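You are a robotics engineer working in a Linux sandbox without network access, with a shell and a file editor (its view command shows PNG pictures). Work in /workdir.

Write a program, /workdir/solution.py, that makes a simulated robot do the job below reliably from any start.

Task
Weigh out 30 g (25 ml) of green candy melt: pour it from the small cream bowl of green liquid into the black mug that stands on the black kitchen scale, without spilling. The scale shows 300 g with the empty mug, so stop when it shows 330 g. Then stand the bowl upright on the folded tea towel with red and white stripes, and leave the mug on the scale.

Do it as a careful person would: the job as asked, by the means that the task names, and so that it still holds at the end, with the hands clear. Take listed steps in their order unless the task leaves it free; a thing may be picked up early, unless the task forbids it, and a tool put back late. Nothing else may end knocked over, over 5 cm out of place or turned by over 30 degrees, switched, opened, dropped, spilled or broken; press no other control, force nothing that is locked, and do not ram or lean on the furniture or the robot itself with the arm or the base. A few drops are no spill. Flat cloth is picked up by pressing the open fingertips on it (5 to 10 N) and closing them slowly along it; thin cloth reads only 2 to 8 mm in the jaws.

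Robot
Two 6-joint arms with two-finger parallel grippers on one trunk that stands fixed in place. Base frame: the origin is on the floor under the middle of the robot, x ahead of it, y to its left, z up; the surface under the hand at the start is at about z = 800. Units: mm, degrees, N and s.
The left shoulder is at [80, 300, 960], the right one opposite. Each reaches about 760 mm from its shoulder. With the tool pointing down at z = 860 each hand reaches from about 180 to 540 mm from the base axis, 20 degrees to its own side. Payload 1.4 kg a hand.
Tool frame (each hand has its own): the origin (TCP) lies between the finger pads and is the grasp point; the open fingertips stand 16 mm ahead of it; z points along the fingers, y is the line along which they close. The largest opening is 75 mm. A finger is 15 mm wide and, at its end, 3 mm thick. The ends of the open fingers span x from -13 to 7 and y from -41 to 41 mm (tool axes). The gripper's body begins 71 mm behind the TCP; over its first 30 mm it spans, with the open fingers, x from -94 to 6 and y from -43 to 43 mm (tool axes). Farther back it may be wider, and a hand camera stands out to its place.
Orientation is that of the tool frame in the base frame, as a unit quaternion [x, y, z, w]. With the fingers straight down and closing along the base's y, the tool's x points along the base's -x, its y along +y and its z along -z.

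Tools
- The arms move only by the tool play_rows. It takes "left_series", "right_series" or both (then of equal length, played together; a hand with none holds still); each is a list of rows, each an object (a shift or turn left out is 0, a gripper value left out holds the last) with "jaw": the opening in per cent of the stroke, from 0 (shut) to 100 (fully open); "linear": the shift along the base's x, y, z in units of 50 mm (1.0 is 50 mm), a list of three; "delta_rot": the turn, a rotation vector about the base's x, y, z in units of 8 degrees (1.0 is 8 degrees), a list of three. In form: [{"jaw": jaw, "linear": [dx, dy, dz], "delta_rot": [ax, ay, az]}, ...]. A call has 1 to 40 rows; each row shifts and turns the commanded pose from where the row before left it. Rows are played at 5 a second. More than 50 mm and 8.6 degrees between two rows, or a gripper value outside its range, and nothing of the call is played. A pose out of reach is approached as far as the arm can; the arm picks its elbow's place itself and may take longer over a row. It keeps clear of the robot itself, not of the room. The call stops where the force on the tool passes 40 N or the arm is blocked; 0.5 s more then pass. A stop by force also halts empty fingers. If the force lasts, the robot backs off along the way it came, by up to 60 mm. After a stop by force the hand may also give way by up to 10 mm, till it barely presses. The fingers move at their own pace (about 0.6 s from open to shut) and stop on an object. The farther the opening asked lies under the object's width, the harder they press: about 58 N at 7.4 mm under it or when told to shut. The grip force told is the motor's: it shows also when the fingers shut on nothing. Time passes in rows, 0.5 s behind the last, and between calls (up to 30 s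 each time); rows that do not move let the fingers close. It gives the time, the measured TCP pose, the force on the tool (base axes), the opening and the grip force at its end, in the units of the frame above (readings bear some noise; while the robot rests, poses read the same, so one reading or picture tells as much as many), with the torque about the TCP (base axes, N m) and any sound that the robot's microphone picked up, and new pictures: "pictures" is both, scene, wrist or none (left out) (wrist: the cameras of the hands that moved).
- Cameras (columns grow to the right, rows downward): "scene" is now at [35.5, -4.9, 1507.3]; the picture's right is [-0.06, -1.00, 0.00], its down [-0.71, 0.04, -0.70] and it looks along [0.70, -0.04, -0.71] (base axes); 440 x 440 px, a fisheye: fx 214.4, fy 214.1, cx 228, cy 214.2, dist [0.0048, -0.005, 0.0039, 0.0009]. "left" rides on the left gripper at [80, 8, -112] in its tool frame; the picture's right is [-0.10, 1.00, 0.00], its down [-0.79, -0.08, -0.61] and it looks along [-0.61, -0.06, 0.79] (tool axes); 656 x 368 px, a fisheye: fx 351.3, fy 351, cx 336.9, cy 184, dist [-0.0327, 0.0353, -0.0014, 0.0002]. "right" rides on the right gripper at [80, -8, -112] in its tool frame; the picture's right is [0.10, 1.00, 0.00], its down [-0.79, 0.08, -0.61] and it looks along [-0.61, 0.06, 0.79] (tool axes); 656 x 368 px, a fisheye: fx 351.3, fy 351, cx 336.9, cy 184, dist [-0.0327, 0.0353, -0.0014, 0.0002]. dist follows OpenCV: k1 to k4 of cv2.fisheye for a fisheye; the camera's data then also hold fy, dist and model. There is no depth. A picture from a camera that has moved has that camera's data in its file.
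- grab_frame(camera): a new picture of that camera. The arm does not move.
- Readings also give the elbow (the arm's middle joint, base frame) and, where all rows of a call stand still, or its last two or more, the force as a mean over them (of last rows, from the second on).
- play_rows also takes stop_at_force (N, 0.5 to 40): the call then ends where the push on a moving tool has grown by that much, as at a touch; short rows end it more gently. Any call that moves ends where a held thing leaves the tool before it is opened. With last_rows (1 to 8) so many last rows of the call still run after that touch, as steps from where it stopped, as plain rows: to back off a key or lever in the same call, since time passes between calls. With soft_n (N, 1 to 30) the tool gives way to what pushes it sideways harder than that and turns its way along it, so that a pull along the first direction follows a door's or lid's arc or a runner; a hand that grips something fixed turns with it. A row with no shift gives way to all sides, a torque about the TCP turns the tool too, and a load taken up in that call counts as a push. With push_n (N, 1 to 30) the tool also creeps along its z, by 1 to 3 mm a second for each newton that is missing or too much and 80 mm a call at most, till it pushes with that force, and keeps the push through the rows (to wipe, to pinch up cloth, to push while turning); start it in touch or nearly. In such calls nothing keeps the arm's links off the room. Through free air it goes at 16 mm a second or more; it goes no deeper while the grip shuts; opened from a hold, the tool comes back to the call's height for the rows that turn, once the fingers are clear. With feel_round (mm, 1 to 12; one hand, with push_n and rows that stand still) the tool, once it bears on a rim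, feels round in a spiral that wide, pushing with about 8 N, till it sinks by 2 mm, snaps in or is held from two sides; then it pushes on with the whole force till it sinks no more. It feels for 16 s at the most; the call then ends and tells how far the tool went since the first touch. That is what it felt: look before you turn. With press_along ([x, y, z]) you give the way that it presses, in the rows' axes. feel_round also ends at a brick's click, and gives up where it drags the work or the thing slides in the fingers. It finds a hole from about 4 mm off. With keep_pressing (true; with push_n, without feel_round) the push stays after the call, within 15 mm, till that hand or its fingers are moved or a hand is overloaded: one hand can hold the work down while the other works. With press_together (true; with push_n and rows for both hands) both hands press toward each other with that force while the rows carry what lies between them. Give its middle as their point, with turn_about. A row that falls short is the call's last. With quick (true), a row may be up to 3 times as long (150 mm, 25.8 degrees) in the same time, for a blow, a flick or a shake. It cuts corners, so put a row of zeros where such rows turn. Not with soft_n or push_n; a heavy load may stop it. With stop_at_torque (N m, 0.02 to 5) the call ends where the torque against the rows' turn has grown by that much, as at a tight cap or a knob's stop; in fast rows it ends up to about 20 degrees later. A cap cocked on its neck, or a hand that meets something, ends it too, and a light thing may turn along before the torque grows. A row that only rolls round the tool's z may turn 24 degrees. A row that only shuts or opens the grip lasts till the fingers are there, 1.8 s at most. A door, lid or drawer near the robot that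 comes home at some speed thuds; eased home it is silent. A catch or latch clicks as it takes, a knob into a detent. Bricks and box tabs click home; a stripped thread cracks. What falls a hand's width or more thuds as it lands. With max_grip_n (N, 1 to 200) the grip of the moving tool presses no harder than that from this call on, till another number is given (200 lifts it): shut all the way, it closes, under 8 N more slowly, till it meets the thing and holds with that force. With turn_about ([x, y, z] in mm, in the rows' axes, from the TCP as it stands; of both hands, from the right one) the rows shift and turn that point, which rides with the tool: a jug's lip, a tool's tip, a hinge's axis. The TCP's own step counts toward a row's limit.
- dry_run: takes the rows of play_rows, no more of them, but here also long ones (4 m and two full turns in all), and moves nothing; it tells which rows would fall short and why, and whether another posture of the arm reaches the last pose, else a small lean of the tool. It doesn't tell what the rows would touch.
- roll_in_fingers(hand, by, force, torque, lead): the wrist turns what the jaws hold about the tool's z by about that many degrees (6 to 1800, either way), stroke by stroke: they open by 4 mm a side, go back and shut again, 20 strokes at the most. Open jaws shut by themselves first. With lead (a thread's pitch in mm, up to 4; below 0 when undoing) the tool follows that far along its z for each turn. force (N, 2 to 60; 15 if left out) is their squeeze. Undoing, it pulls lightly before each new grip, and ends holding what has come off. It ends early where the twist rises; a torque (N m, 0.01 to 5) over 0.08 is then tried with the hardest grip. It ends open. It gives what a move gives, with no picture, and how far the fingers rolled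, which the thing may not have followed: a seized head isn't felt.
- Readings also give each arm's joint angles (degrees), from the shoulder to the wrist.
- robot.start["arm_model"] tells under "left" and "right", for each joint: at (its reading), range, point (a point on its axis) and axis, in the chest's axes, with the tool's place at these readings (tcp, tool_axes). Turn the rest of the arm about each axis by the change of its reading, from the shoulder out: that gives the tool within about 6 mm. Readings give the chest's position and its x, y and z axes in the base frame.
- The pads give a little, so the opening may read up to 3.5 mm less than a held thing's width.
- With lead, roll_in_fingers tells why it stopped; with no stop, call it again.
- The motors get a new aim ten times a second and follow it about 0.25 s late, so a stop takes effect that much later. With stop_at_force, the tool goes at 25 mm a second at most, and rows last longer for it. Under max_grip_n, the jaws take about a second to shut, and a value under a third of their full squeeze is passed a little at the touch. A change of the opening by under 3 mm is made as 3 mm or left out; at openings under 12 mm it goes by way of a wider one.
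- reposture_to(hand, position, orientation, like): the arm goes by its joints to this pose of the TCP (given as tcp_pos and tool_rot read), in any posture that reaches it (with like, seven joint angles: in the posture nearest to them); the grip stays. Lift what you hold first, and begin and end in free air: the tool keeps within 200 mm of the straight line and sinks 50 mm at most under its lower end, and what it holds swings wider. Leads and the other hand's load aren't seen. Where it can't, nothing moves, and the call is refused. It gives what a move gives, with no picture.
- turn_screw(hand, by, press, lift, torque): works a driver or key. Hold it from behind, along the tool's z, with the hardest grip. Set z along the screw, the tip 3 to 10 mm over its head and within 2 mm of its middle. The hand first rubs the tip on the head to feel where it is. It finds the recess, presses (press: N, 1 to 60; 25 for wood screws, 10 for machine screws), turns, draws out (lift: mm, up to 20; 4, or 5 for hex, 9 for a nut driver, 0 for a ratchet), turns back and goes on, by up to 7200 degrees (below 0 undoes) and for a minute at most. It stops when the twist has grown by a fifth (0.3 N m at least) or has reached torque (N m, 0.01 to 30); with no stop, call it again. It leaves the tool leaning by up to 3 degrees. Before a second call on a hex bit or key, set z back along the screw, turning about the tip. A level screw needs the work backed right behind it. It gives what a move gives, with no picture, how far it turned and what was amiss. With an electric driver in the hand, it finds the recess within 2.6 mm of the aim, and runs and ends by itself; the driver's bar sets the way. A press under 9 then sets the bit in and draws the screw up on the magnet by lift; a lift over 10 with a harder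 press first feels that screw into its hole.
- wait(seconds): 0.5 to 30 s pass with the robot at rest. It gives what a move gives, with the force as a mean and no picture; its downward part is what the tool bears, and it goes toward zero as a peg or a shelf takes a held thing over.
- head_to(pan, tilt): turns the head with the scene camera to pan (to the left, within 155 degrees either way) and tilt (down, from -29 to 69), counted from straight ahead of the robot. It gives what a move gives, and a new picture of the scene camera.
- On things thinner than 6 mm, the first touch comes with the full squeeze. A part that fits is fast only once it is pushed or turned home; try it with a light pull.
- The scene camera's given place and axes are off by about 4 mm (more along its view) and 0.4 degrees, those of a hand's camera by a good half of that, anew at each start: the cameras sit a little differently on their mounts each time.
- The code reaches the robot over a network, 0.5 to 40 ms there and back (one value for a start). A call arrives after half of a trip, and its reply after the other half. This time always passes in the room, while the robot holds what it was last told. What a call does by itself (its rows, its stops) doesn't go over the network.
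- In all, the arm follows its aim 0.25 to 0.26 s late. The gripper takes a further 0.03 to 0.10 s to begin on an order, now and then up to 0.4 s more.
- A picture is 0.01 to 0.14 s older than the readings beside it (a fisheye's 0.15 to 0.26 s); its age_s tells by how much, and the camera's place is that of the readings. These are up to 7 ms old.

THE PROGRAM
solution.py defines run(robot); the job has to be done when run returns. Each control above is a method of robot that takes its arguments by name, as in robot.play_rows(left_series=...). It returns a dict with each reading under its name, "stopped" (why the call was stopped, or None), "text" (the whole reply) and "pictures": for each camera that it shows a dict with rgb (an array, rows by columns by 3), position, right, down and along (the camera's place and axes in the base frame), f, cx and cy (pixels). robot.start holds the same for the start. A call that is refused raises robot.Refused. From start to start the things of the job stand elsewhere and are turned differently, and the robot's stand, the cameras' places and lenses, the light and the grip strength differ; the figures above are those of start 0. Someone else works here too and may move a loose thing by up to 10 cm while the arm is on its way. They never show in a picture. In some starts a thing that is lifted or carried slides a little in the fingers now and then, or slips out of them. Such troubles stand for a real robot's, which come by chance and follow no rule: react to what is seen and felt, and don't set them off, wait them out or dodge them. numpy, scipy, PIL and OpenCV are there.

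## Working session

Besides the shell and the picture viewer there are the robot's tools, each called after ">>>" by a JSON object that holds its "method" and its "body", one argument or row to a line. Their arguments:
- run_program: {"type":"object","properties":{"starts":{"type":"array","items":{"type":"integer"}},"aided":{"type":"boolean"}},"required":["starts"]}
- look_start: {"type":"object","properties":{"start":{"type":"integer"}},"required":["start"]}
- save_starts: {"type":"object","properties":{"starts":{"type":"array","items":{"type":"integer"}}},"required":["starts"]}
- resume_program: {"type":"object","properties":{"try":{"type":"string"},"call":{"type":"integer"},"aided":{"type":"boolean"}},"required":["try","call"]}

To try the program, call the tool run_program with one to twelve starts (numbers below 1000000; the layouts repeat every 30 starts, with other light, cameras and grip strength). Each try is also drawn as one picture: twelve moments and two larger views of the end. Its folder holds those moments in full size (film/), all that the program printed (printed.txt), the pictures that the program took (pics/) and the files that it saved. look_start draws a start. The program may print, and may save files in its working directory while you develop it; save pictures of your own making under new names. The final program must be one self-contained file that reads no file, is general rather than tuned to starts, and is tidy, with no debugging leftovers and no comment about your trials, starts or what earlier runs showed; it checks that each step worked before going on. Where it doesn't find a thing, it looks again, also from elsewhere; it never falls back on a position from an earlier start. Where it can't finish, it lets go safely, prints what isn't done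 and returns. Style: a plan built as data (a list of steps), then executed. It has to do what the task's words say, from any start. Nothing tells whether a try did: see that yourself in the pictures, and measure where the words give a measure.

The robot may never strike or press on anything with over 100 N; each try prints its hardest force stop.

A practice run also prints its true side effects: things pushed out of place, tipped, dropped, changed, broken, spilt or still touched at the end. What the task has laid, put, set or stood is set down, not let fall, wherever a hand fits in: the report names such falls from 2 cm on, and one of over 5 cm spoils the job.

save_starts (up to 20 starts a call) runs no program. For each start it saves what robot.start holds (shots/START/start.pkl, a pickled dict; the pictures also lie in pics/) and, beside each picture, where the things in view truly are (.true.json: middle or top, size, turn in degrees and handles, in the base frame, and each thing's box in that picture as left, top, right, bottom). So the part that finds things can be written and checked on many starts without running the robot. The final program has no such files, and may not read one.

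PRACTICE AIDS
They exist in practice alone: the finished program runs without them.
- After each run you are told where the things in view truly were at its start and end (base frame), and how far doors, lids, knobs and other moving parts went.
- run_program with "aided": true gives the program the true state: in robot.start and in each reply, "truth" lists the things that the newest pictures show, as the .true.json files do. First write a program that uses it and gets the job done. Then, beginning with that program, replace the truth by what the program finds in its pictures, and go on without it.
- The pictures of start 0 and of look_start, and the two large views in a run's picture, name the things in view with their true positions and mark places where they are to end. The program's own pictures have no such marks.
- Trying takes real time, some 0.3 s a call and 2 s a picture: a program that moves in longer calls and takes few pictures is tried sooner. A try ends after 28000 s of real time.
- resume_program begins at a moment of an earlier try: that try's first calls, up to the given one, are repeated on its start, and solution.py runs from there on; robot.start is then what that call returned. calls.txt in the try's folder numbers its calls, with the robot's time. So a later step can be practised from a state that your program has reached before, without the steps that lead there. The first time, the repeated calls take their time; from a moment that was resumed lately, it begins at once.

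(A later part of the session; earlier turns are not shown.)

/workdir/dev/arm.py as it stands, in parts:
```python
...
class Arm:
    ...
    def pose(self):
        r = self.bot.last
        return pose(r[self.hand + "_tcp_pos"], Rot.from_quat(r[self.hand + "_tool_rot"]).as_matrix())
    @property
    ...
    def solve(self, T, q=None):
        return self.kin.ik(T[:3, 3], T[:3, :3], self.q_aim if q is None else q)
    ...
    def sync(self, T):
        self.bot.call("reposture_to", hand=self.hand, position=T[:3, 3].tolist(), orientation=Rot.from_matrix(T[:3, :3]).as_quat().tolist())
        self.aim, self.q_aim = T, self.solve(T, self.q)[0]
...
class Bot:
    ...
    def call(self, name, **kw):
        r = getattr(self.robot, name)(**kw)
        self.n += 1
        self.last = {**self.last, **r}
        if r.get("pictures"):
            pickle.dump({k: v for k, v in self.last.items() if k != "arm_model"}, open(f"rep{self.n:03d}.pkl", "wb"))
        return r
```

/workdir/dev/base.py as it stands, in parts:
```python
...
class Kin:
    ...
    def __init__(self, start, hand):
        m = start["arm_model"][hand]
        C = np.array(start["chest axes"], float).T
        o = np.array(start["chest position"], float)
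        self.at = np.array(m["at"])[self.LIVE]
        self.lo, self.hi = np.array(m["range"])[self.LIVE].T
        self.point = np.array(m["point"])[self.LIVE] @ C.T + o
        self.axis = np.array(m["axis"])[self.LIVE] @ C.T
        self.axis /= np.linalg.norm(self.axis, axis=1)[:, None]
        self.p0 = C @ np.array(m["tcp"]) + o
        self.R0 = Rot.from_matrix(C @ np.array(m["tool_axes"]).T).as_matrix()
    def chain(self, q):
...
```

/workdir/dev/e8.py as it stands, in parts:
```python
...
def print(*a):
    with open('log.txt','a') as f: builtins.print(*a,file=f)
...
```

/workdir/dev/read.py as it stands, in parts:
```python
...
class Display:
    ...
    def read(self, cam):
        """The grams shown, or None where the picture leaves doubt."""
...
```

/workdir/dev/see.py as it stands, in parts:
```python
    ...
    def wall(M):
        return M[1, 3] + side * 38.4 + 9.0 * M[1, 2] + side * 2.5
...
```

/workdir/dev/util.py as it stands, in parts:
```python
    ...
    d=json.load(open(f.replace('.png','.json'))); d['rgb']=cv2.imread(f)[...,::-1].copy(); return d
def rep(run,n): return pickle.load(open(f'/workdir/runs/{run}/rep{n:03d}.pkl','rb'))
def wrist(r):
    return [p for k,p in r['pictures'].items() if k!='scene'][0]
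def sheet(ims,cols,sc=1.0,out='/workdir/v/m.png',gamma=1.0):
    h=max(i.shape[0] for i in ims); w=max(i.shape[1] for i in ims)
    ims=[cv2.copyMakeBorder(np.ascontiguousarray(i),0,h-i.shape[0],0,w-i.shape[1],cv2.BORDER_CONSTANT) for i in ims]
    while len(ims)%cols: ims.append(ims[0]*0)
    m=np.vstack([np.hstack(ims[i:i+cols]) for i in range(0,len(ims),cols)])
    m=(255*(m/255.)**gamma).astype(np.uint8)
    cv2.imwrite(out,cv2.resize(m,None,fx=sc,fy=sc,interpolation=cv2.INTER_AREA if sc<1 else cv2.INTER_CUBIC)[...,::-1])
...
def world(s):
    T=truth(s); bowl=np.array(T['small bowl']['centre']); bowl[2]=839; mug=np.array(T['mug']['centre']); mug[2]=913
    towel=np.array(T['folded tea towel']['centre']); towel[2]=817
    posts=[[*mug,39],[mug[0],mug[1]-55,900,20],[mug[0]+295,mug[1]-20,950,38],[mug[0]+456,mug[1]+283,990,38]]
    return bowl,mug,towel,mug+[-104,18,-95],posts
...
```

```bash
cd /workdir; mkdir -p src; cat > src/a_base.py <<'E'
"""Weighs green candy melt into the mug on the scale and stands the bowl on the tea towel.

One hand pinches the bowl's rim and pours; the camera of the other reads the scale.
Lengths are in mm and angles in degrees; a pose is a 4 x 4 matrix.
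"""
import copy
import itertools
import math
import time

import cv2
import numpy as np
from scipy.optimize import least_squares
from scipy.spatial.transform import Rotation as Rot

EMPTY_GRAMS, WANTED_GRAMS = 300, 330

TABLE = 800.0
BOWL_R, BOWL_H, WALL_SLOPE = 40.5, 39.0, 16.5
BOWL_PROFILE = np.array([[40.5, -1.5], [39.3, -6], [37.85, -11], [35.8, -16],
                         [33.4, -21.5], [30.2, -27], [27.3, -30.5], [22, -34]])
MUG_R, MUG_H = 39.0, 95.0
SCALE_SIZE, SCALE_H = (220, 170), 18.0
DISPLAY_SIZE, DISPLAY_X = (24, 62), -86.0
TOWEL_SIDE, TOWEL_H = 160.0, 17.0
CANDLE_R = 38.0

UP = np.array([0.0, 0.0, 1.0])


class Setback(Exception):
    """A step did not work out."""


# ---------------------------------------------------------------- geometry

def unit(v):
    v = np.asarray(v, float)
    return v / np.linalg.norm(v)


def turn(axis, degrees):
    x, y, z = unit(axis)
    k = np.array([[0, -z, y], [z, 0, -x], [-y, x, 0]])
    a = math.radians(degrees)
    return np.eye(3) + math.sin(a) * k + (1 - math.cos(a)) * k @ k


def rotvec(R):
    return np.degrees(Rot.from_matrix(R).as_rotvec())


def from_rotvec(v):
    return Rot.from_rotvec(np.radians(v)).as_matrix()


def pose(p=(0, 0, 0), R=np.eye(3)):
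    T = np.eye(4)
    T[:3, 3], T[:3, :3] = p, R
    return T


def level(p, yaw):
    return pose(p, turn(UP, yaw))


def shifted(T, d):
    return pose(T[:3, 3] + d, T[:3, :3])


def apply(T, points):
    return np.asarray(points, float) @ T[:3, :3].T + T[:3, 3]


def blend(A, B, share):
    v = rotvec(B[:3, :3] @ A[:3, :3].T)
    return pose(A[:3, 3] + share * (B[:3, 3] - A[:3, 3]), from_rotvec(share * v) @ A[:3, :3])


def gap(A, B):
    """Distance and angle between two poses."""
    return np.linalg.norm(B[:3, 3] - A[:3, 3]), np.linalg.norm(rotvec(B[:3, :3] @ A[:3, :3].T))


def heading(a, b):
    return math.degrees(math.atan2(b[1] - a[1], b[0] - a[0]))


def along(yaw):
    return turn(UP, yaw)[:, 0]


def circle(r, z=0.0, n=72):
    a = (np.arange(n) + 0.5) * 2 * np.pi / n
    return np.stack([r * np.cos(a), r * np.sin(a), np.full(n, z)], 1)


def pointing_down(yaw, pitch):
    """Tool axes with the fingers pitched forward from straight down."""
    return turn(UP, yaw) @ turn([0, 1, 0], -pitch) @ np.diag([-1.0, 1.0, -1.0])


class Kinematics:
    """One arm's six moving joints, from the robot's arm model."""
    MOVING = [0, 1, 3, 4, 5, 6]

    def __init__(self, start, hand):
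        model = start["arm_model"][hand]
        chest = pose(start["chest position"], np.array(start["chest axes"], float).T)
        self.at = np.array(model["at"])[self.MOVING]
        self.low, self.high = np.array(model["range"])[self.MOVING].T
        self.points = apply(chest, np.array(model["point"])[self.MOVING])
        self.axes = np.array([unit(chest[:3, :3] @ model["axis"][i]) for i in self.MOVING])
        self.tool = chest @ pose(model["tcp"], np.array(model["tool_axes"]).T)
        self.tool[:3, :3] = Rot.from_matrix(self.tool[:3, :3]).as_matrix()
        self.shoulder = self.points[0]
        self.side = 1 if hand == "left" else -1

    def chain(self, q):
        """The tool's pose, and a point on and the way of each joint's axis."""
        T, points, axes = np.eye(4), [], []
        for point, axis, angle in zip(self.points, self.axes, q - self.at):
            points.append(apply(T, point))
            axes.append(T[:3, :3] @ axis)
            R = turn(axis, angle)
            T = T @ pose(point - R @ point, R)
        return T @ self.tool, np.array(points), np.array(axes)

    def forward(self, q):
        return self.chain(q)[0]

    def inverse(self, goal, q, rounds=40):
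        """Joint angles near q for a tool pose, and by how much they miss it."""
        for _ in range(rounds):
            T, points, axes = self.chain(q)
            error = np.r_[goal[:3, 3] - T[:3, 3], 200 * np.radians(rotvec(goal[:3, :3] @ T[:3, :3].T))]
            if np.linalg.norm(error) < 0.05:
                break
            J = np.vstack([np.cross(axes, T[:3, 3] - points).T, 200 * axes.T])
            step = np.degrees(J.T @ np.linalg.solve(J @ J.T + 25 * np.eye(6), error))
            q = np.clip(q + step * 20 / max(np.abs(step).max(), 20), self.low, self.high)
        return q, float(np.linalg.norm(error))


class Camera:
    """A fisheye picture with its place; `free` marks the pixels that nothing known hides."""

    def __init__(self, picture):
        self.rgb = picture["rgb"]
        self.p = np.array(picture["position"], float)
        self.R = Rot.from_matrix(np.array([picture[k] for k in ("right", "down", "along")], float).T).as_matrix()
        self.f = np.array([picture["f"], picture.get("fy", picture["f"])], float)
        self.c = np.array([picture["cx"], picture["cy"]], float)
        self.k = np.array(picture.get("dist", np.zeros(4)), float)
        self.free = np.pad(np.ones(np.subtract(self.rgb.shape[:2], 6), np.float32), 3)

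    def placed(self, T):
        cam = copy.copy(self)
        cam.p, cam.R, cam.free = T[:3, 3], T[:3, :3], self.free.copy()
        return cam

    def bend(self, angle):
        return angle * np.polyval(np.r_[self.k[::-1], 1], angle * angle)

    def project(self, points):
        v = (np.asarray(points, float) - self.p) @ self.R
        r = np.hypot(v[..., 0], v[..., 1]) + 1e-12
        return v[..., :2] * (self.bend(np.arctan2(r, v[..., 2])) / r)[..., None] * self.f + self.c

    def rays(self, uv):
        m = (np.asarray(uv, float) - self.c) / self.f
        angle = bent = np.hypot(m[..., 0], m[..., 1]) + 1e-12
        for _ in range(8):
            angle = angle - (self.bend(angle) - bent)
        return np.concatenate([m * (np.sin(angle) / bent)[..., None], np.cos(angle)[..., None]], -1) @ self.R.T

    def on_level(self, uv, z):
        rays = self.rays(uv)
        return self.p + rays * ((z - self.p[2]) / rays[..., 2])[..., None]

    def hide_behind(self, corners):
        hull = cv2.convexHull(self.project(corners).round().astype(np.int32))
        cv2.fillConvexPoly(self.free, hull, 0)
        cv2.polylines(self.free, [hull], True, 0, 7)
E
cat > src/b_see.py <<'E'


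# ---------------------------------------------------------------- outlines in a hand's picture

FINGER = np.array([[-44.5, 0, -40.5], [-6.5, 0, 14.4], [6.8, 0, 14],
                   [6.8, 2.5, 13.1], [6.8, 7.2, -13.4], [6.8, 21.1, -46.5]])


def sample(img, uv):
    uv = np.asarray(uv, np.float32)
    flat = uv.reshape(-1, uv.shape[-2], 2)
    out = cv2.remap(img, flat[..., 0], flat[..., 1], cv2.INTER_LINEAR, borderMode=cv2.BORDER_REPLICATE)
    return out.reshape(uv.shape[:-1] + img.shape[2:])


def log_colour(rgb, blur=0.7):
    return np.log(cv2.GaussianBlur(rgb.astype(np.float32), (0, 0), blur) + 12)


def edge_layers(rgb):
    """Log red, green and blue, and a greenness that is freed of the room's colour cast."""
    colour = log_colour(rgb)
    green = colour[..., 1] - colour[..., 0]
    green = green - np.median(green[rgb.max(2) > 40]) - 0.3
    yellow = (rgb[..., 0] > 150) & (rgb[..., 1] > 130)
    return np.dstack([colour, np.where(yellow, np.minimum(green, -0.1), green)]).astype(np.float32)


def fingers(width):
    """The corners of both fingers in the tool frame."""
    return [FINGER * [1, s, 1] + [0, s * width / 2, 0] for s in (-1, 1)]


def camera_shift(cam, width):
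    """How far a hand's camera, given in the tool frame, sits off its place, from the fingers' outline."""
    points, ways = [], []
    for corners in fingers(width):
        for a, b, n in zip(corners, corners[1:], (12, 3, 1, 8, 9)):
            points += [a + (i + 0.5) / n * (b - a) for i in range(n)]
            ways += [unit(b - a)] * n
    points = np.array(points)
    t = cam.project(points + 0.1 * np.array(ways)) - cam.project(points)
    normals = np.c_[t[:, 1], -t[:, 0]] / np.linalg.norm(t, axis=1)[:, None]
    best = np.zeros(3)
    for step, count, blur, half in ((0.8, 9, 1.3, 2.0), (0.25, 5, 0.7, 1.0)):
        g = np.arange(-count, count + 1) * step
        grid = best + np.stack(np.meshgrid(g, g, 1.4 * g), -1).reshape(-1, 3)
        img = np.sqrt(cv2.GaussianBlur(cam.rgb.astype(np.float32), (0, 0), blur))
        uv = cam.project(points - grid[:, None])
        edge = np.linalg.norm(sample(img, uv + half * normals) - sample(img, uv - half * normals), axis=-1)
        best = grid[(np.sqrt(edge).mean(1) - 0.0004 * (grid ** 2).sum(1)).argmax()]
    return best


def rim_contour(eye, radius, tube, sign):
    """Points and normals of a round rim's outer (sign 1) or inner (-1) outline, and how near each is to the eye."""
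    middle, out = circle(radius, -tube), circle(1.0)
    normals = np.cross(np.cross(UP, out), middle - eye)
    normals *= -sign / np.linalg.norm(normals, axis=1)[:, None]
    return middle + tube * normals, normals, (out @ eye) / np.hypot(*eye[:2])


def belly_contour(eye):
    """Points and normals of the outline of the bowl's outer wall."""
    radii, heights = BOWL_PROFILE.T
    z = np.linspace(heights[0] - 1, heights[-1] + 0.5, 30)
    r, slope = np.interp(-z, -heights, radii), np.interp(-z, -heights, np.gradient(radii, heights))
    cosine = (r + slope * (eye[2] - z)) / np.hypot(*eye[:2])
    z, r, slope, cosine = (np.tile(v[abs(cosine) < 1], 2) for v in (z, r, slope, cosine))
    a = math.atan2(eye[1], eye[0]) + np.repeat([-1, 1], len(z) // 2) * np.arccos(cosine)
    normals = np.c_[np.cos(a), np.sin(a), -slope] / np.hypot(1, slope)[:, None]
    return np.c_[r * np.cos(a), r * np.sin(a), z], normals


def any_edge(inside, outside):
    return 0.8 * np.linalg.norm((inside - outside)[..., :3], axis=-1)


def bright_edge(inside, outside):
    return 1.3 * (inside - outside)[..., :3].mean(-1)


def edge_to_green(inside, outside):
    return 0.8 * (outside - inside)[..., 3] + 0.4 * (inside - outside)[..., 0]


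def bowl_outline(eye):
    """The bowl's outline, seen from eye in its frame, as parts of (points, normals, kind of edge)."""
    parts = [(*belly_contour(eye), any_edge)]
    points, normals, near = rim_contour(eye, BOWL_R - 1.3, 1.3, -1)
    if eye[2] < 0.06 * np.linalg.norm(eye):
        return parts + [(points[near > 0.35], normals[near > 0.35], any_edge)]
    parts.append((points[near > 0.25], normals[near > 0.25], edge_to_green))
    points, normals, near = rim_contour(eye, BOWL_R - 1.3, 1.3, 1)
    return parts + [(points[near < 0.25], normals[near < 0.25], bright_edge)]


def mug_outline(eye):
    points, normals, near = rim_contour(eye, MUG_R - 1.6, 1.0, 1)
    return [(points[near > 0.1], normals[near > 0.1], bright_edge),
            (points[near < 0.1], normals[near < 0.1], any_edge),
            (*rim_contour(eye, MUG_R - 1.6, 1.0, -1)[:2], bright_edge)]


def drawn(cam, T, outline):
    """An outline's parts at pose T as (points, their pixels, normals in the picture, kind of edge)."""
    for points, normals, kind in outline(apply(np.linalg.inv(T), cam.p)):
        if len(points):
            uv = cam.project(apply(T, points))
            n = cam.project(apply(T, points + 0.1 * normals)) - uv
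            yield points, uv, n / (np.linalg.norm(n, axis=1)[:, None] + 1e-12), kind


def edge_strength(cam, layers, uv, n, kind, half):
    return kind(sample(layers, uv - half * n), sample(layers, uv + half * n)) * sample(cam.free, uv)


def search_outline(cam, layers, T, outline, span):
    """The likeliest places of an outline within span of T."""
    layers = cv2.GaussianBlur(layers, (0, 0), 1.2)
    away, middle = np.linalg.norm(T[:3, 3] - cam.p), cam.project(T[:3, 3])
    pixels = span / away * cam.f[0]
    s = np.linspace(-pixels, pixels, 2 * math.ceil(pixels / 2.5) + 1)
    grid = np.stack(np.meshgrid(s, s), -1).reshape(-1, 2)
    found = []
    for far in away * np.exp(np.linspace(-span, span, 2 * math.ceil(span / away / 0.035) + 1) / away):
        score = sum(np.clip(edge_strength(cam, layers, uv[::2] + grid[:, None], n[::2], kind, 2.0), -0.2, 0.5).sum(1)
                    for _, uv, n, kind in drawn(cam, pose(cam.p + cam.rays(middle) * far, T[:3, :3]), outline))
        found.append((score.max(), pose(cam.p + cam.rays(middle + grid[score.argmax()]) * far, T[:3, :3])))
    return [M for _, M in sorted(found, key=lambda f: -f[0])[:4]]


def fit_outline(cam, layers, T, outline, prior):
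    """The pose near T at which a round thing's outline lies best on the edges, and the share of it that does."""
    def moved(x):
        return pose(T[:3, 3] + x[:3], from_rotvec(T[:3, :2] @ x[3:]) @ T[:3, :3])

    def miss(M):
        return ((cam.project(apply(M, points)) - edges) * normals).sum(1)

    def residual(x):
        M = moved(x)
        return np.r_[miss(M) * weight, prior(M), x[:3] / 30]

    for reach in (7, 5, 3, 2.5):
        s, parts = np.arange(-reach, reach + 0.01, 0.25), []
        for points, uv, n, kind in drawn(cam, T, outline):
            e = edge_strength(cam, layers, uv[:, None] + s[:, None] * n[:, None], n[:, None], kind, 1.0)
            k = (e * np.exp(-0.5 * (s / reach) ** 2)).argmax(1)
            seen = sample(cam.free, uv) > 0.9
            parts.append((points, uv + s[k, None] * n, n, np.clip(e[np.arange(len(k)), k] / 0.4, 0, 1) * seen, seen))
        points, edges, normals, weight, seen = map(np.concatenate, zip(*parts))
        T = moved(least_squares(residual, np.zeros(5), loss="cauchy", f_scale=reach / 4, max_nfev=12).x)
    return T, float((np.minimum(2 * weight, 1) * np.exp(-0.5 * miss(T) ** 2)).sum() / max(seen.sum(), 0.7 * len(seen)))


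def locate(cam, T, outline, span, tilt=3.0):
    """Pose and fit (0 to 1) of a round thing expected within span of T and tilted from it by about tilt."""
    def prior(M):
        return np.r_[np.degrees(M[:3, 2] - T[:3, 2]) / tilt, 2 * (M[:3, 3] - T[:3, 3]) / span]

    layers = edge_layers(cam.rgb)
    fits = [fit_outline(cam, layers, M, outline, prior) for M in [T] + search_outline(cam, layers, T, outline, span)]
    return max(fits, key=lambda f: f[1] - 0.01 * (prior(f[0]) ** 2).sum())
E
cat > dev/u2.py <<'E'
import pickle, json, glob, sys, os
for f in sorted(glob.glob('/workdir/src/[a-z]_*.py')): exec(compile(open(f).read(),f,'exec'))
np.set_printoptions(precision=1, suppress=True, linewidth=170)
def shot(s): return pickle.load(open(f'/workdir/shots/{s%30}/start.pkl','rb'))
def truth(s):
    t={}
    for c in ['scene','left','right']:
        for x in json.load(open(f'/workdir/shots/{s%30}/pics/000_{c}.true.json'))['things']: t[x['name']]=x
    return t
def loadpic(f):
    d=json.load(open(f.replace('.png','.json'))); d['rgb']=cv2.imread(f)[...,::-1].copy(); return d
def rep(run,n): return pickle.load(open(f'/workdir/runs/{run}/rep{n:03d}.pkl','rb'))
def sheet(ims,cols,sc=1.0,out='/workdir/v/m.png',gamma=1.0):
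    h=max(i.shape[0] for i in ims); w=max(i.shape[1] for i in ims)
    ims=[cv2.copyMakeBorder(np.ascontiguousarray(i),0,h-i.shape[0],0,w-i.shape[1],cv2.BORDER_CONSTANT) for i in ims]
    while len(ims)%cols: ims.append(ims[0]*0)
    m=np.vstack([np.hstack(ims[i:i+cols]) for i in range(0,len(ims),cols)])
    m=(255*(m/255.)**gamma).astype(np.uint8)
    cv2.imwrite(out,cv2.resize(m,None,fx=sc,fy=sc,interpolation=cv2.INTER_AREA if sc<1 else cv2.INTER_CUBIC)[...,::-1])
def draw_fit(cam,T,outline,half=(110,80),z=2,text=''):
    c=cam.project(T[:3,3]-10*T[:3,2])
    M=np.array([[z,0,z*(half[0]-c[0])],[0,z,z*(half[1]-c[1])]])
    im=cv2.warpAffine(cam.rgb,M,(2*half[0]*z,2*half[1]*z),flags=cv2.INTER_CUBIC)
    for _,uv,n,k in drawn(cam,T,outline):
        for p,g in zip(uv,sample(cam.free,uv)>0.9):
            x=M@[p[0],p[1],1]; cv2.circle(im,(int(round(x[0])),int(round(x[1]))),1,(0,255,255) if g else (255,0,255),-1)
    cv2.putText(im,text,(3,14),0,0.5,(255,255,255),1)
    return im
if os.path.exists('/workdir/v/m.png'): os.remove('/workdir/v/m.png')
class Fake:
    def __init__(s,st): s.start=st
def world(s):
    T=truth(s); bowl=np.array(T['small bowl']['centre']); bowl[2]=839; mug=np.array(T['mug']['centre'])+[0,19,0]; mug[2]=913
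    towel=np.array(T['folded tea towel']['centre']); towel[2]=817
    return bowl,mug,towel
def rpose(r,h): return pose(r[h+'_tcp_pos'],Rot.from_quat(r[h+'_tool_rot']).as_matrix())
_m={}
def oldcam(run,n):
    r=rep(run,n); h=[k for k in r['pictures']][0]; s=int(run.split('start')[1]); st=shot(s)
    if (run,h) not in _m:
        lens=Camera(loadpic(f'/workdir/runs/{run}/pics/000_{h}.png')); mount=np.linalg.inv(rpose(st,h))@pose(lens.p,lens.R)
        mount[:3,3]+=camera_shift(lens.placed(mount),st[h+'_width']); _m[run,h]=lens,mount
    lens,mount=_m[run,h]; P=rpose(r,h); cam=lens.placed(P@mount); cam.rgb=r['pictures'][h]['rgb']
    for f in fingers(r[h+'_width']): cam.hide_behind(apply(P,f))
    return cam,P,r
E
cat > /tmp/a.py <<'E'
exec(open('/workdir/dev/u2.py').read())
ims=[]
for run,ns in (('011_start1',(11,14,17)),('012_start1',(11,14,17,20,23,26)),('012_start2',(11,14,17,20,23,26,29)),('012_start12',(11,14,17,20,23)),('012_start20',(11,14,17,20,23,26)),('013_start2',(11,14,17,20,23,26)),('013_start12',(11,14,17,20,23))):
    bowl=world(int(run.split('start')[1]))[0]; B=pose(bowl+[8,-8,4]); print(run)
    for i,n in enumerate(ns):
        cam,P,r=oldcam(run,n); t=time.time()
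        B,s=locate(cam,pose(B[:3,3]),bowl_outline,(35,14,8)[min(i,2)])
        print('  ',n,B[:3,3]-bowl,B[:2,2]*57.3,'%.2f %.1fs'%(s,time.time()-t))
        if run in('013_start2','012_start20'): ims.append(draw_fit(cam,B,bowl_outline,text='%.2f'%s))
sheet(ims,4,0.9,gamma=0.7)
E
python3 /tmp/a.py
```

```text
011_start1
   11 [-3.7 -0.3 -5.3] [ 2.2 -0.8] 0.81 0.2s
   14 [-1.3 -0.9 -2.9] [ 1.9 -0.9] 0.77 0.1s
   17 [ 1.8  0.5 -2.4] [ 1.6 -1. ] 0.71 0.1s
012_start1
   11 [-3.6 -0.1 -5.3] [ 2.3 -0.8] 0.81 0.2s
   14 [-1.7 -0.6 -3.4] [ 1.9 -1. ] 0.71 0.1s
   17 [ 0.6 -0.4 -3.1] [ 1.6 -1.2] 0.70 0.1s
   20 [ 0.8  0.4 -3.4] [ 1.6 -1.2] 0.67 0.1s
   23 [ 1.   1.2 -3.1] [ 1.4 -1.3] 0.68 0.1s
   26 [ 1.4  1.1 -3.2] [ 1.2 -1.3] 0.66 0.1s
012_start2
   11 [-6.1  2.3  1.5] [0.5 0.8] 0.70 0.2s
   14 [-4.2  1.6  1.4] [0.7 1. ] 0.69 0.1s
   17 [-4.8  0.5  1.8] [0.3 0.6] 0.62 0.1s
   20 [-4.6  0.4  2.1] [0.3 0.2] 0.63 0.1s
   23 [-4.9  0.3  2.1] [0.3 0.1] 0.64 0.1s
   26 [-4.4  0.2  1.7] [0.2 0.6] 0.65 0.1s
   29 [-5.3  1.2  2. ] [0.4 0.4] 0.63 0.1s
012_start12
   11 [-5.  -2.5  2.4] [0.7 0.2] 0.78 0.2s
   14 [ 1.3 -0.8 -0.1] [2.6 0.6] 0.74 0.1s
   17 [2.2 2.6 0.6] [2.  0.3] 0.80 0.1s
   20 [0.9 2.9 0.8] [2.1 0.3] 0.79 0.1s
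   23 [1.  3.1 1.7] [ 2.2 -0.1] 0.82 0.1s
012_start20
   11 [-5.2  1.8  2.2] [0.8 0.7] 0.78 0.2s
   14 [-15.6  -1.5   3.2] [2.1 0.9] 0.65 0.1s
   17 [-17.3  -3.6   4.5] [-3.2  0.9] 0.63 0.1s
   20 [-6.7  3.5  0.4] [2.3 2.3] 0.64 0.1s
   23 [0.6 1.8 2.6] [1.6 0.3] 0.74 0.1s
   26 [0.9 1.3 2.3] [2.  0.3] 0.70 0.1s
013_start2
   11 [-6.2  2.   1.2] [0.6 0.8] 0.69 0.2s
   14 [-4.7  1.7  1.6] [0.5 1.4] 0.68 0.1s
   17 [-5.3  1.2  1.9] [0.4 0.6] 0.61 0.1s
   20 [-4.4  0.1  2.8] [-0.2  0.8] 0.61 0.1s
   23 [-4.7 -1.2  2.8] [-0.1  1. ] 0.58 0.1s
   26 [-4.8 -0.4  2.8] [0.1 0.6] 0.60 0.1s
013_start12
   11 [-5.3 -2.2  2.2] [0.9 0. ] 0.77 0.2s
   14 [ 1.2 -1.1  0.2] [ 4.7 -1.5] 0.81 0.1s
   17 [2.2 2.6 0.4] [2.  0.1] 0.79 0.1s
   20 [2.1 2.6 0.8] [2.  0.1] 0.81 0.1s
   23 [2.3 2.9 0.9] [ 2. -0.] 0.82 0.1s
```

View /workdir/v/m.png

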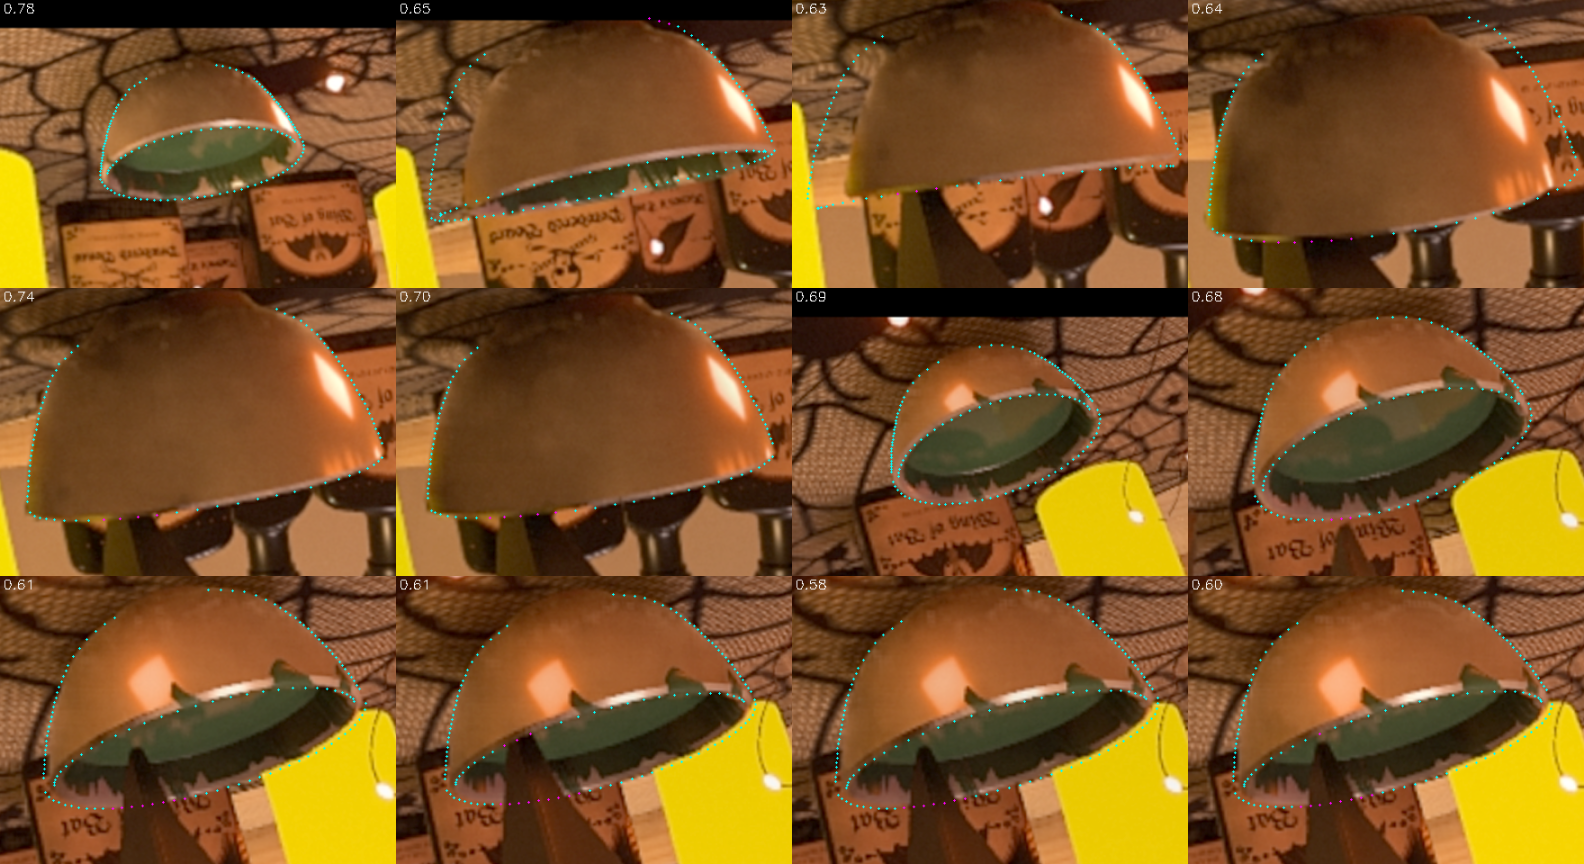

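```bash
cd /workdir; cat > /tmp/a.py <<'E'
exec(open('/workdir/dev/u2.py').read())
ims=[]
for run,n in (('012_start20',14),('012_start20',17),('013_start2',17),('012_start12',14),('012_start1',23),('012_start1',11)):
    cam,P,r=oldcam(run,n); L=edge_layers(cam.rgb); g=L[...,:3].mean(2)
    rough=cv2.GaussianBlur(np.hypot(*np.gradient(g)),(0,0),2)
    ims.append(np.dstack([np.clip(rough/0.06*255,0,255).astype(np.uint8)]*3)[:260,130:560])
    ims.append(np.dstack([np.clip(L[...,3]*300+128,0,255).astype(np.uint8)]*3)[:260,130:560])
sheet(ims,4,0.9)
E
python3 /tmp/a.py
```

```text
(no output)
```

View /workdir/v/m.png

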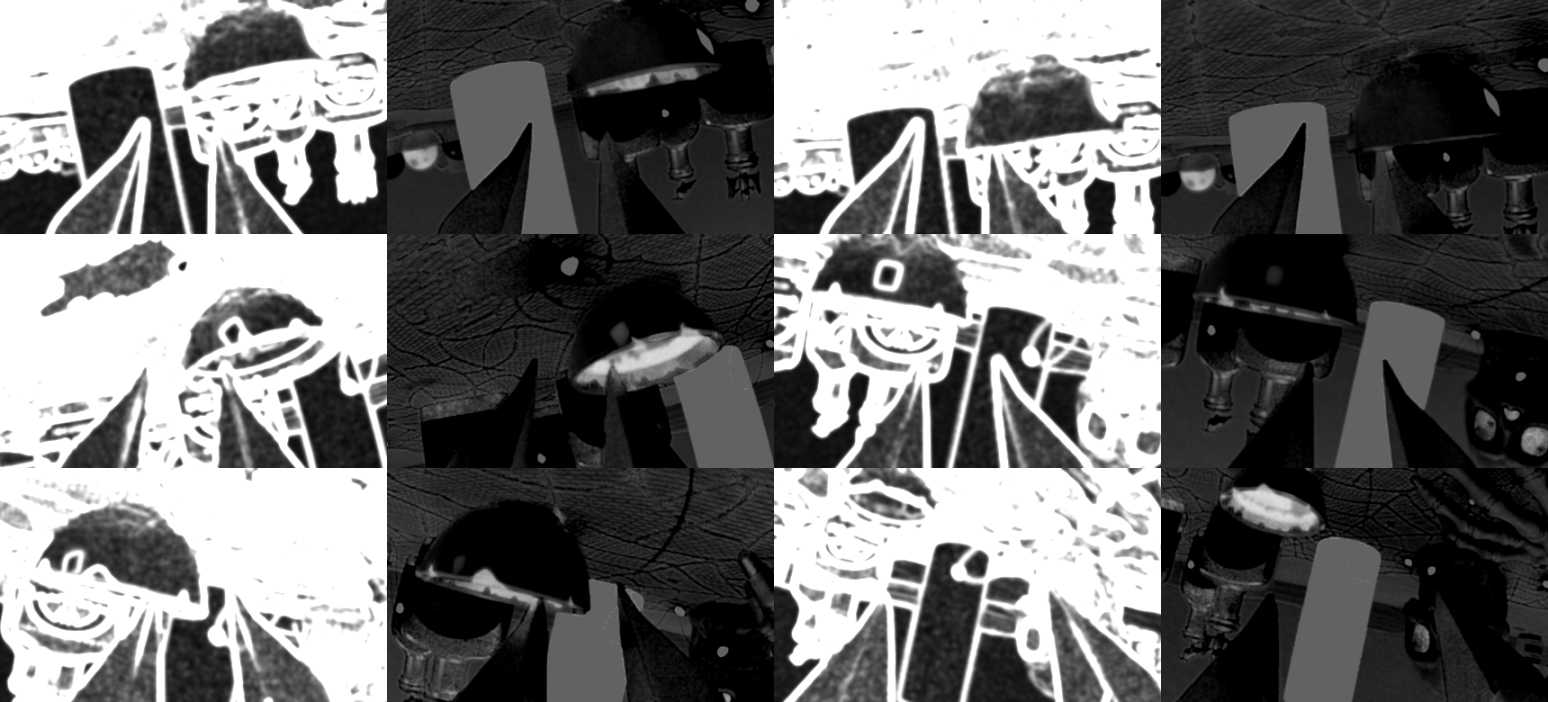

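```bash
cd /workdir; python3 - <<'E'
import re
s=open('src/b_see.py').read()
s=s.replace('''    """Log red, green and blue, and a greenness that is freed of the room's colour cast."""''','''    """Log red, green and blue, a greenness that is freed of the room's colour cast, and smoothness."""''')
s=s.replace('''    return np.dstack([colour, np.where(yellow, np.minimum(green, -0.1), green)]).astype(np.float32)''','''    green = np.where(yellow, np.minimum(green, -0.1), green)
    rough = cv2.GaussianBlur(np.hypot(*np.gradient(colour.mean(2))), (0, 0), 2)
    return np.dstack([colour, green, np.clip(1.6 - rough / 0.06, 0.1, 1)]).astype(np.float32)''')
a=s.index('def any_edge'); b=s.index('def bowl_outline')
s=s[:a]+'''def any_edge(inside, outside, deep):
    return 0.8 * np.linalg.norm((inside - outside)[..., :3], axis=-1)


def wall_edge(inside, outside, deep):
    return np.minimum(any_edge(inside, outside, deep), 0.8) * deep[..., 4] ** 2


def bright_edge(inside, outside, deep):
    return 1.3 * (inside - outside)[..., :3].mean(-1)


def edge_to_green(inside, outside, deep):
    return 0.8 * (outside - inside)[..., 3] + 0.4 * (inside - outside)[..., 0]


'''+s[b:]
s=s.replace("parts = [(*belly_contour(eye), any_edge)]","parts = [(*belly_contour(eye), wall_edge)]")
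s=s.replace("normals[near > 0.35], any_edge)]","normals[near > 0.35], wall_edge)]")
s=s.replace("    return kind(sample(layers, uv - half * n), sample(layers, uv + half * n)) * sample(cam.free, uv)","    return kind(*(sample(layers, uv + d * n) for d in (-half, half, -7))) * sample(cam.free, uv)")
a=s.index('def fit_outline'); b=s.index('def locate')
s=s[:a]+'''def fit_outline(cam, layers, T, outline, prior):
    """The pose near T at which a round thing's outline lies best on the edges, and the share of it that does."""
    def moved(x):
        return pose(T[:3, 3] + x[:3], from_rotvec(T[:3, :2] @ x[3:]) @ T[:3, :3])

    def miss(M):
        return ((cam.project(apply(M, points)) - edges) * normals).sum(1)

    for reach in (7, 5, 3, 2.5):
        s, parts = np.arange(-reach, reach + 0.01, 0.25), []
        for points, uv, n, kind in drawn(cam, T, outline):
            e = edge_strength(cam, layers, uv[:, None] + s[:, None] * n[:, None], n[:, None], kind, 1.0)
            k = (e * np.exp(-0.5 * (s / reach) ** 2)).argmax(1)
            seen = sample(cam.free, uv) > 0.9
            parts.append((points, uv + s[k, None] * n, n, np.clip(e[np.arange(len(k)), k] / 0.4, 0, 1) * seen, seen))
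        points, edges, normals, weight, seen = map(np.concatenate, zip(*parts))
        for _ in range(4):
            trust = weight / np.hypot(1, 4 * miss(T) / reach)
            here, *near = (np.r_[trust * miss(M), prior(M)] for M in [T, *map(moved, 0.01 * np.eye(5))])
            T = moved(np.linalg.lstsq((near - here).T / 0.01, -here, rcond=None)[0])
    return T, float((np.minimum(2 * weight, 1) * np.exp(-0.5 * miss(T) ** 2)).sum() / max(seen.sum(), 0.7 * len(seen)))


'''+s[b:]
s=s.replace("def locate(cam, T, outline, span, tilt=3.0)","def locate(cam, T, outline, span, tilt=2.0)").replace("f[1] - 0.01 *","f[1] - 0.005 *")
open('src/b_see.py','w').write(s)
s=open('src/a_base.py').read().replace("from scipy.optimize import least_squares\n","")
open('src/a_base.py','w').write(s)
E
cat > dev/t10.py <<'E'
exec(open('/workdir/dev/u2.py').read())
ims=[]
for run,ns in (('011_start1',(11,14,17)),('012_start1',(11,14,17,20,23,26)),('012_start2',(11,14,17,20,23,26,29)),('012_start12',(11,14,17,20,23)),('012_start20',(11,14,17,20,23,26)),('013_start2',(11,14,17,20,23,26)),('013_start12',(11,14,17,20,23))):
    bowl=world(int(run.split('start')[1]))[0]; B=pose(bowl+[8,-8,4]); print(run)
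    for i,n in enumerate(ns):
        cam,P,r=oldcam(run,n); t=time.time()
        B,s=locate(cam,pose(B[:3,3]),bowl_outline,(35,14,8)[min(i,2)])
        wrong=max(locate(cam,pose(B[:3,3]+d),bowl_outline,(35,14,8)[min(i,2)])[1] for d in np.array([[0,1,0],[0,-1,0],[1,0,0],[-.7,0,0]])*(85,40,25)[min(i,2)])
        print('  ',n,B[:3,3]-bowl,B[:2,2]*57.3,'%.2f wrong %.2f'%(s,wrong),end='\n' if i%2 else ' |')
        if run in('012_start20',): ims.append(draw_fit(cam,B,bowl_outline,text='%.2f'%s))
    print()
sheet(ims,3,0.9,gamma=0.7)
E
python3 dev/t10.py
```

```text
011_start1
   11 [-4.  -0.2 -5.2] [ 2.2 -0.7] 0.68 wrong 0.41 |   14 [-1.5 -0.8 -2.8] [ 1.8 -0.9] 0.70 wrong 0.42
   17 [ 1.6  0.4 -2.3] [ 1.7 -1. ] 0.67 wrong 0.50 |
012_start1
   11 [-4.   0.1 -5.1] [ 2.3 -0.8] 0.69 wrong 0.43 |   14 [-2.  -0.6 -3.3] [ 1.9 -1. ] 0.63 wrong 0.40
   17 [ 0.6 -0.4 -3.1] [ 1.6 -1.1] 0.69 wrong 0.50 |   20 [ 0.6  0.4 -3.4] [ 1.6 -1.1] 0.67 wrong 0.50
   23 [ 0.9  1.3 -3.2] [ 1.3 -1.3] 0.69 wrong 0.50 |   26 [ 2.8  0.9 -4.3] [ 2.6 -0.4] 0.66 wrong 0.50

012_start2
   11 [-6.7  2.2  2. ] [0.6 0.6] 0.59 wrong 0.58 |   14 [-4.2  1.7  1.3] [0.6 1.2] 0.63 wrong 0.61
   17 [-5.4  0.1  2.1] [0.3 0.8] 0.58 wrong 0.44 |   20 [-5.1  0.2  2.2] [0.4 0.2] 0.60 wrong 0.44
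   23 [-5.4  0.2  2.4] [0.3 0.4] 0.59 wrong 0.56 |   26 [-4.5  0.3  1.7] [0.2 0.7] 0.63 wrong 0.61
   29 [-5.5  1.3  2.1] [0.3 0.6] 0.61 wrong 0.57 |
012_start12
   11 [-6.8 -2.3  3. ] [ 0.8 -0.3] 0.63 wrong 0.59 |   14 [ 0.2 -0.6  0.6] [1.3 0.1] 0.69 wrong 0.53
   17 [2.  2.7 0.9] [ 1.5 -0.1] 0.78 wrong 0.48 |   20 [1.5 2.8 0.7] [2.4 0.5] 0.77 wrong 0.50
   23 [1.2 3.1 1.7] [ 2.1 -0.3] 0.76 wrong 0.46 |
012_start20
   11 [-4.   1.8  1.8] [0.7 0.8] 0.62 wrong 0.54 |   14 [-2.7  1.8  2.6] [0.7 0.6] 0.54 wrong 0.50
   17 [ 0.2 -1.   1.9] [-0.8  2. ] 0.66 wrong 0.62 |   20 [ 2.2 -0.2  2.6] [1.4 0.6] 0.62 wrong 0.51
   23 [2.2 1.1 3. ] [0.8 0.4] 0.67 wrong 0.64 |   26 [2.2 0.7 2.8] [0.9 0.3] 0.65 wrong 0.64

013_start2
   11 [-7.4  1.8  2. ] [1.  0.2] 0.57 wrong 0.55 |   14 [-4.6  1.8  1.6] [0.4 1.4] 0.64 wrong 0.59
   17 [-5.7  1.   2.1] [0.3 0.7] 0.59 wrong 0.43 |   20 [-4.9 -0.   2.9] [-0.3  1. ] 0.59 wrong 0.55
   23 [-4.6 -1.1  2.7] [-0.2  1.1] 0.59 wrong 0.56 |   26 [-4.7 -0.1  2.8] [-0.   0.7] 0.59 wrong 0.52

013_start12
   11 [-7.2 -2.1  2.9] [ 1.  -0.2] 0.63 wrong 0.59 |   14 [ 1.1 -1.2  0.3] [1.5 0.9] 0.74 wrong 0.56
   17 [2.2 2.6 0.3] [1.9 0.1] 0.80 wrong 0.51 |   20 [2.2 2.6 0.8] [ 1.7 -0.3] 0.76 wrong 0.50
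   23 [2.5 2.8 0.9] [ 2.3 -0.3] 0.77 wrong 0.52 |
```

```bash
cd /workdir; cat > /tmp/a.py <<'E'
exec(open('/workdir/dev/u2.py').read())
ims=[]
for run,ns in (('012_start1',(11,14,17)),('012_start2',(11,14,17)),('012_start12',(11,14,17)),('012_start20',(11,14,17))):
    bowl=world(int(run.split('start')[1]))[0]; B=pose(bowl+[8,-8,4]); print(run)
    for i,n in enumerate(ns):
        cam,P,r=oldcam(run,n); t=time.time()
        B,s=locate(cam,pose(B[:3,3]),bowl_outline,(35,14,8)[min(i,2)])
        W=[locate(cam,pose(B[:3,3]+d),bowl_outline,(35,14,8)[min(i,2)]) for d in np.array([[0,1,0],[0,-1,0],[1,0,0],[-.7,0,0]])*(85,40,25)[min(i,2)]]
        print('  ',n,'%.2f'%s,' '.join('%s %.2f'%((w[0][:3,3]-B[:3,3]).round(),w[1]) for w in W))
E
python3 /tmp/a.py
```

```text
012_start1
   11 0.69 [ 11.  64. -22.] 0.30 [ -8. -89. -16.] 0.43 [ 71. -14. -25.] 0.41 [-56.  -1.  26.] 0.32
   14 0.63 [ 2. 33.  2.] 0.20 [ -0. -36. -11.] 0.31 [22.  2. -5.] 0.38 [-12.   2.   8.] 0.40
   17 0.69 [-2. 15. -0.] 0.29 [ -3. -22.  -1.] 0.25 [26.  3. -3.] 0.50 [-15.  -2.   4.] 0.44
012_start2
   11 0.59 [ 23.  88. -20.] 0.30 [-34. -54.  -8.] 0.32 [104.  -1.   8.] 0.31 [-2. -0.  1.] 0.58
   14 0.63 [-5. 50. -3.] 0.26 [ -7. -41.   2.] 0.22 [ 35.  -4. -12.] 0.38 [-2. -0.  1.] 0.61
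   17 0.58 [-1. 19.  0.] 0.26 [  2. -28.  -0.] 0.25 [18. -2. -5.] 0.37 [-8. -1.  5.] 0.44
012_start12
   11 0.63 [31. 84. 26.] 0.26 [ -6. -88.  35.] 0.30 [ 90. -21. -40.] 0.57 [-4.  0.  2.] 0.59
   14 0.69 [-5. 39. -0.] 0.32 [  0. -32.   1.] 0.36 [34.  5. -4.] 0.53 [-26.  -4.   3.] 0.47
   17 0.78 [-1. 31. -7.] 0.31 [ -2. -25.   1.] 0.28 [21.  3. -1.] 0.43 [-17.  -3.  -2.] 0.48
012_start20
   11 0.62 [10. 55. -7.] 0.27 [  27. -106.    2.] 0.29 [ 84.   7. -40.] 0.54 [-13.  -2.   7.] 0.46
   14 0.54 [ 8. 55. 15.] 0.25 [ -5. -32.  -1.] 0.28 [36. -0. -6.] 0.50 [-36. -12.   3.] 0.40
   17 0.66 [ 2. 24.  3.] 0.37 [ -0. -24.  -0.] 0.28 [13. -4. -1.] 0.62 [-19.   7.   1.] 0.48
```

```bash
cd /workdir; python3 - <<'E'
s=open('src/b_see.py').read()
a=s.index('def belly_contour'); b=s.index('def any_edge')
s=s[:a]+'''def belly_contour(eye, flank):
    """Points and normals of the outline of the bowl's outer wall on one flank (1 or -1)."""
    radii, heights = BOWL_PROFILE.T
    z = np.linspace(heights[0] - 1, heights[-1] + 0.5, 30)
    r, slope = np.interp(-z, -heights, radii), np.interp(-z, -heights, np.gradient(radii, heights))
    cosine = (r + slope * (eye[2] - z)) / np.hypot(*eye[:2])
    z, r, slope, cosine = (v[abs(cosine) < 1] for v in (z, r, slope, cosine))
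    a = math.atan2(eye[1], eye[0]) + flank * np.arccos(cosine)
    normals = np.c_[np.cos(a), np.sin(a), -slope] / np.hypot(1, slope)[:, None]
    return np.c_[r * np.cos(a), r * np.sin(a), z], normals


'''+s[b:]
s=s.replace("parts = [(*belly_contour(eye), wall_edge)]","parts = [(*belly_contour(eye, flank), wall_edge) for flank in (-1, 1)]")
s=s.replace('''    return T, float((np.minimum(2 * weight, 1) * np.exp(-0.5 * miss(T) ** 2)).sum() / max(seen.sum(), 0.7 * len(seen)))''','''    good = np.minimum(2 * weight, 1) * np.exp(-0.5 * miss(T) ** 2)
    cuts = np.cumsum([len(part[0]) for part in parts])[:-1]
    shares = [g.sum() / max(v.sum(), 0.7 * len(v)) for g, v in zip(np.split(good, cuts), np.split(seen, cuts))]
    return T, float(np.mean(shares)), np.array(shares)''')
open('src/b_see.py','w').write(s)
E
cat > /tmp/a.py <<'E'
exec(open('/workdir/dev/u2.py').read())
ims=[]
f=lambda w:(w[2]*100).astype(int)
for run,ns in (('012_start1',(11,14,17,26)),('012_start2',(11,14,17,26)),('012_start12',(11,14,17,23)),('012_start20',(11,14,17,26))):
    bowl=world(int(run.split('start')[1]))[0]; B=pose(bowl+[8,-8,4]); print(run)
    for i,n in enumerate(ns):
        cam,P,r=oldcam(run,n); t=time.time()
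        w0=locate(cam,pose(B[:3,3]),bowl_outline,(35,14,8)[min(i,2)]); B=w0[0]
        W=[locate(cam,pose(B[:3,3]+d),bowl_outline,(35,14,8)[min(i,2)]) for d in np.array([[0,1,0],[0,-1,0],[1,0,0],[-.7,0,0]])*(85,40,25)[min(i,2)]]
        print('  ',n,B[:3,3]-bowl,f(w0),'|',' '.join('%s %s'%((w[0][:3,3]-B[:3,3]).round(),f(w)) for w in W if w[1]>0.35))
E
python3 /tmp/a.py
```

```text
012_start1
   11 [-4.   0.1 -5.1] [54 41 75 85] | [ 71. -14. -25.] [30 26 20 73]
   14 [-2.  -0.6 -3.3] [57 58 64 68] | [22.  2. -5.] [32 16 37 57] [-12.   2.   8.] [42 40 51 28]
   17 [ 0.6 -0.4 -3.1] [65 71 57 78] | [26.  3. -3.] [54 24 54 64] [-15.  -2.   4.] [69 12 49 46]
   26 [ 1.3  1.2 -3.2] [69 73 45 69] | [26.  3. -2.] [62 30 44 61] [-3.  0.  2.] [61 57 34 51]
012_start2
   11 [-6.7  2.2  2. ] [51 57 58 66] | [-2. -0.  1.] [45 57 54 70]
   14 [-4.2  1.7  1.3] [57 66 59 67] | [ 35.  -4. -12.] [11 63 20 51] [-2. -0.  1.] [47 67 56 69]
   17 [-5.4  0.1  2.1] [57 54 61 58] | [18. -2. -5.] [23 41 51 30] [-8. -1.  5.] [47 50 55 24]
   26 [-4.5  0.3  1.7] [63 67 58 65] | [18. -2. -5.] [24 54 60 28] [-1. -0.  1.] [61 69 57 57]
012_start12
   11 [-6.8 -2.3  3. ] [52 43 78 72] | [ 90. -21. -40.] [15 28 87 85] [-4.  0.  2.] [53 41 74 63]
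   14 [ 0.2 -0.6  0.6] [70 74 63] | [  3. -32.   0.] [24 11 69] [34.  5. -4.] [66 19 74] [-11.   5.   1.] [18 66 58]
   17 [2.  2.7 0.9] [78 81 71] | [25.  5.  3.] [62 13 56] [-17.  -3.  -2.] [73 18 53]
   23 [1.2 3.1 1.7] [78 72 77] | [18.  3.  2.] [68  7 61] [-12.   5.  -2.] [20 68 58]
012_start20
   11 [-4.   1.8  1.8] [44 34 85 78] | [ 84.   7. -40.] [17 16 88 83] [-13.  -2.   7.] [38 29 71 42]
   14 [-2.7  1.8  2.6] [44 74 67 35] | [36. -0. -6.] [47  9 96] [-36. -12.   3.] [57 11 55]
   17 [ 0.2 -1.   1.9] [41 77 83] | [ 2. 24.  3.] [27 19 66] [13. -4. -1.] [42 76 66] [-19.   7.   1.] [14 64 71]
   26 [2.2 0.7 2.8] [36 82 80] | [11. -4.  1.] [42 75 78] [-9.  4. -1.] [16 76 64]
```

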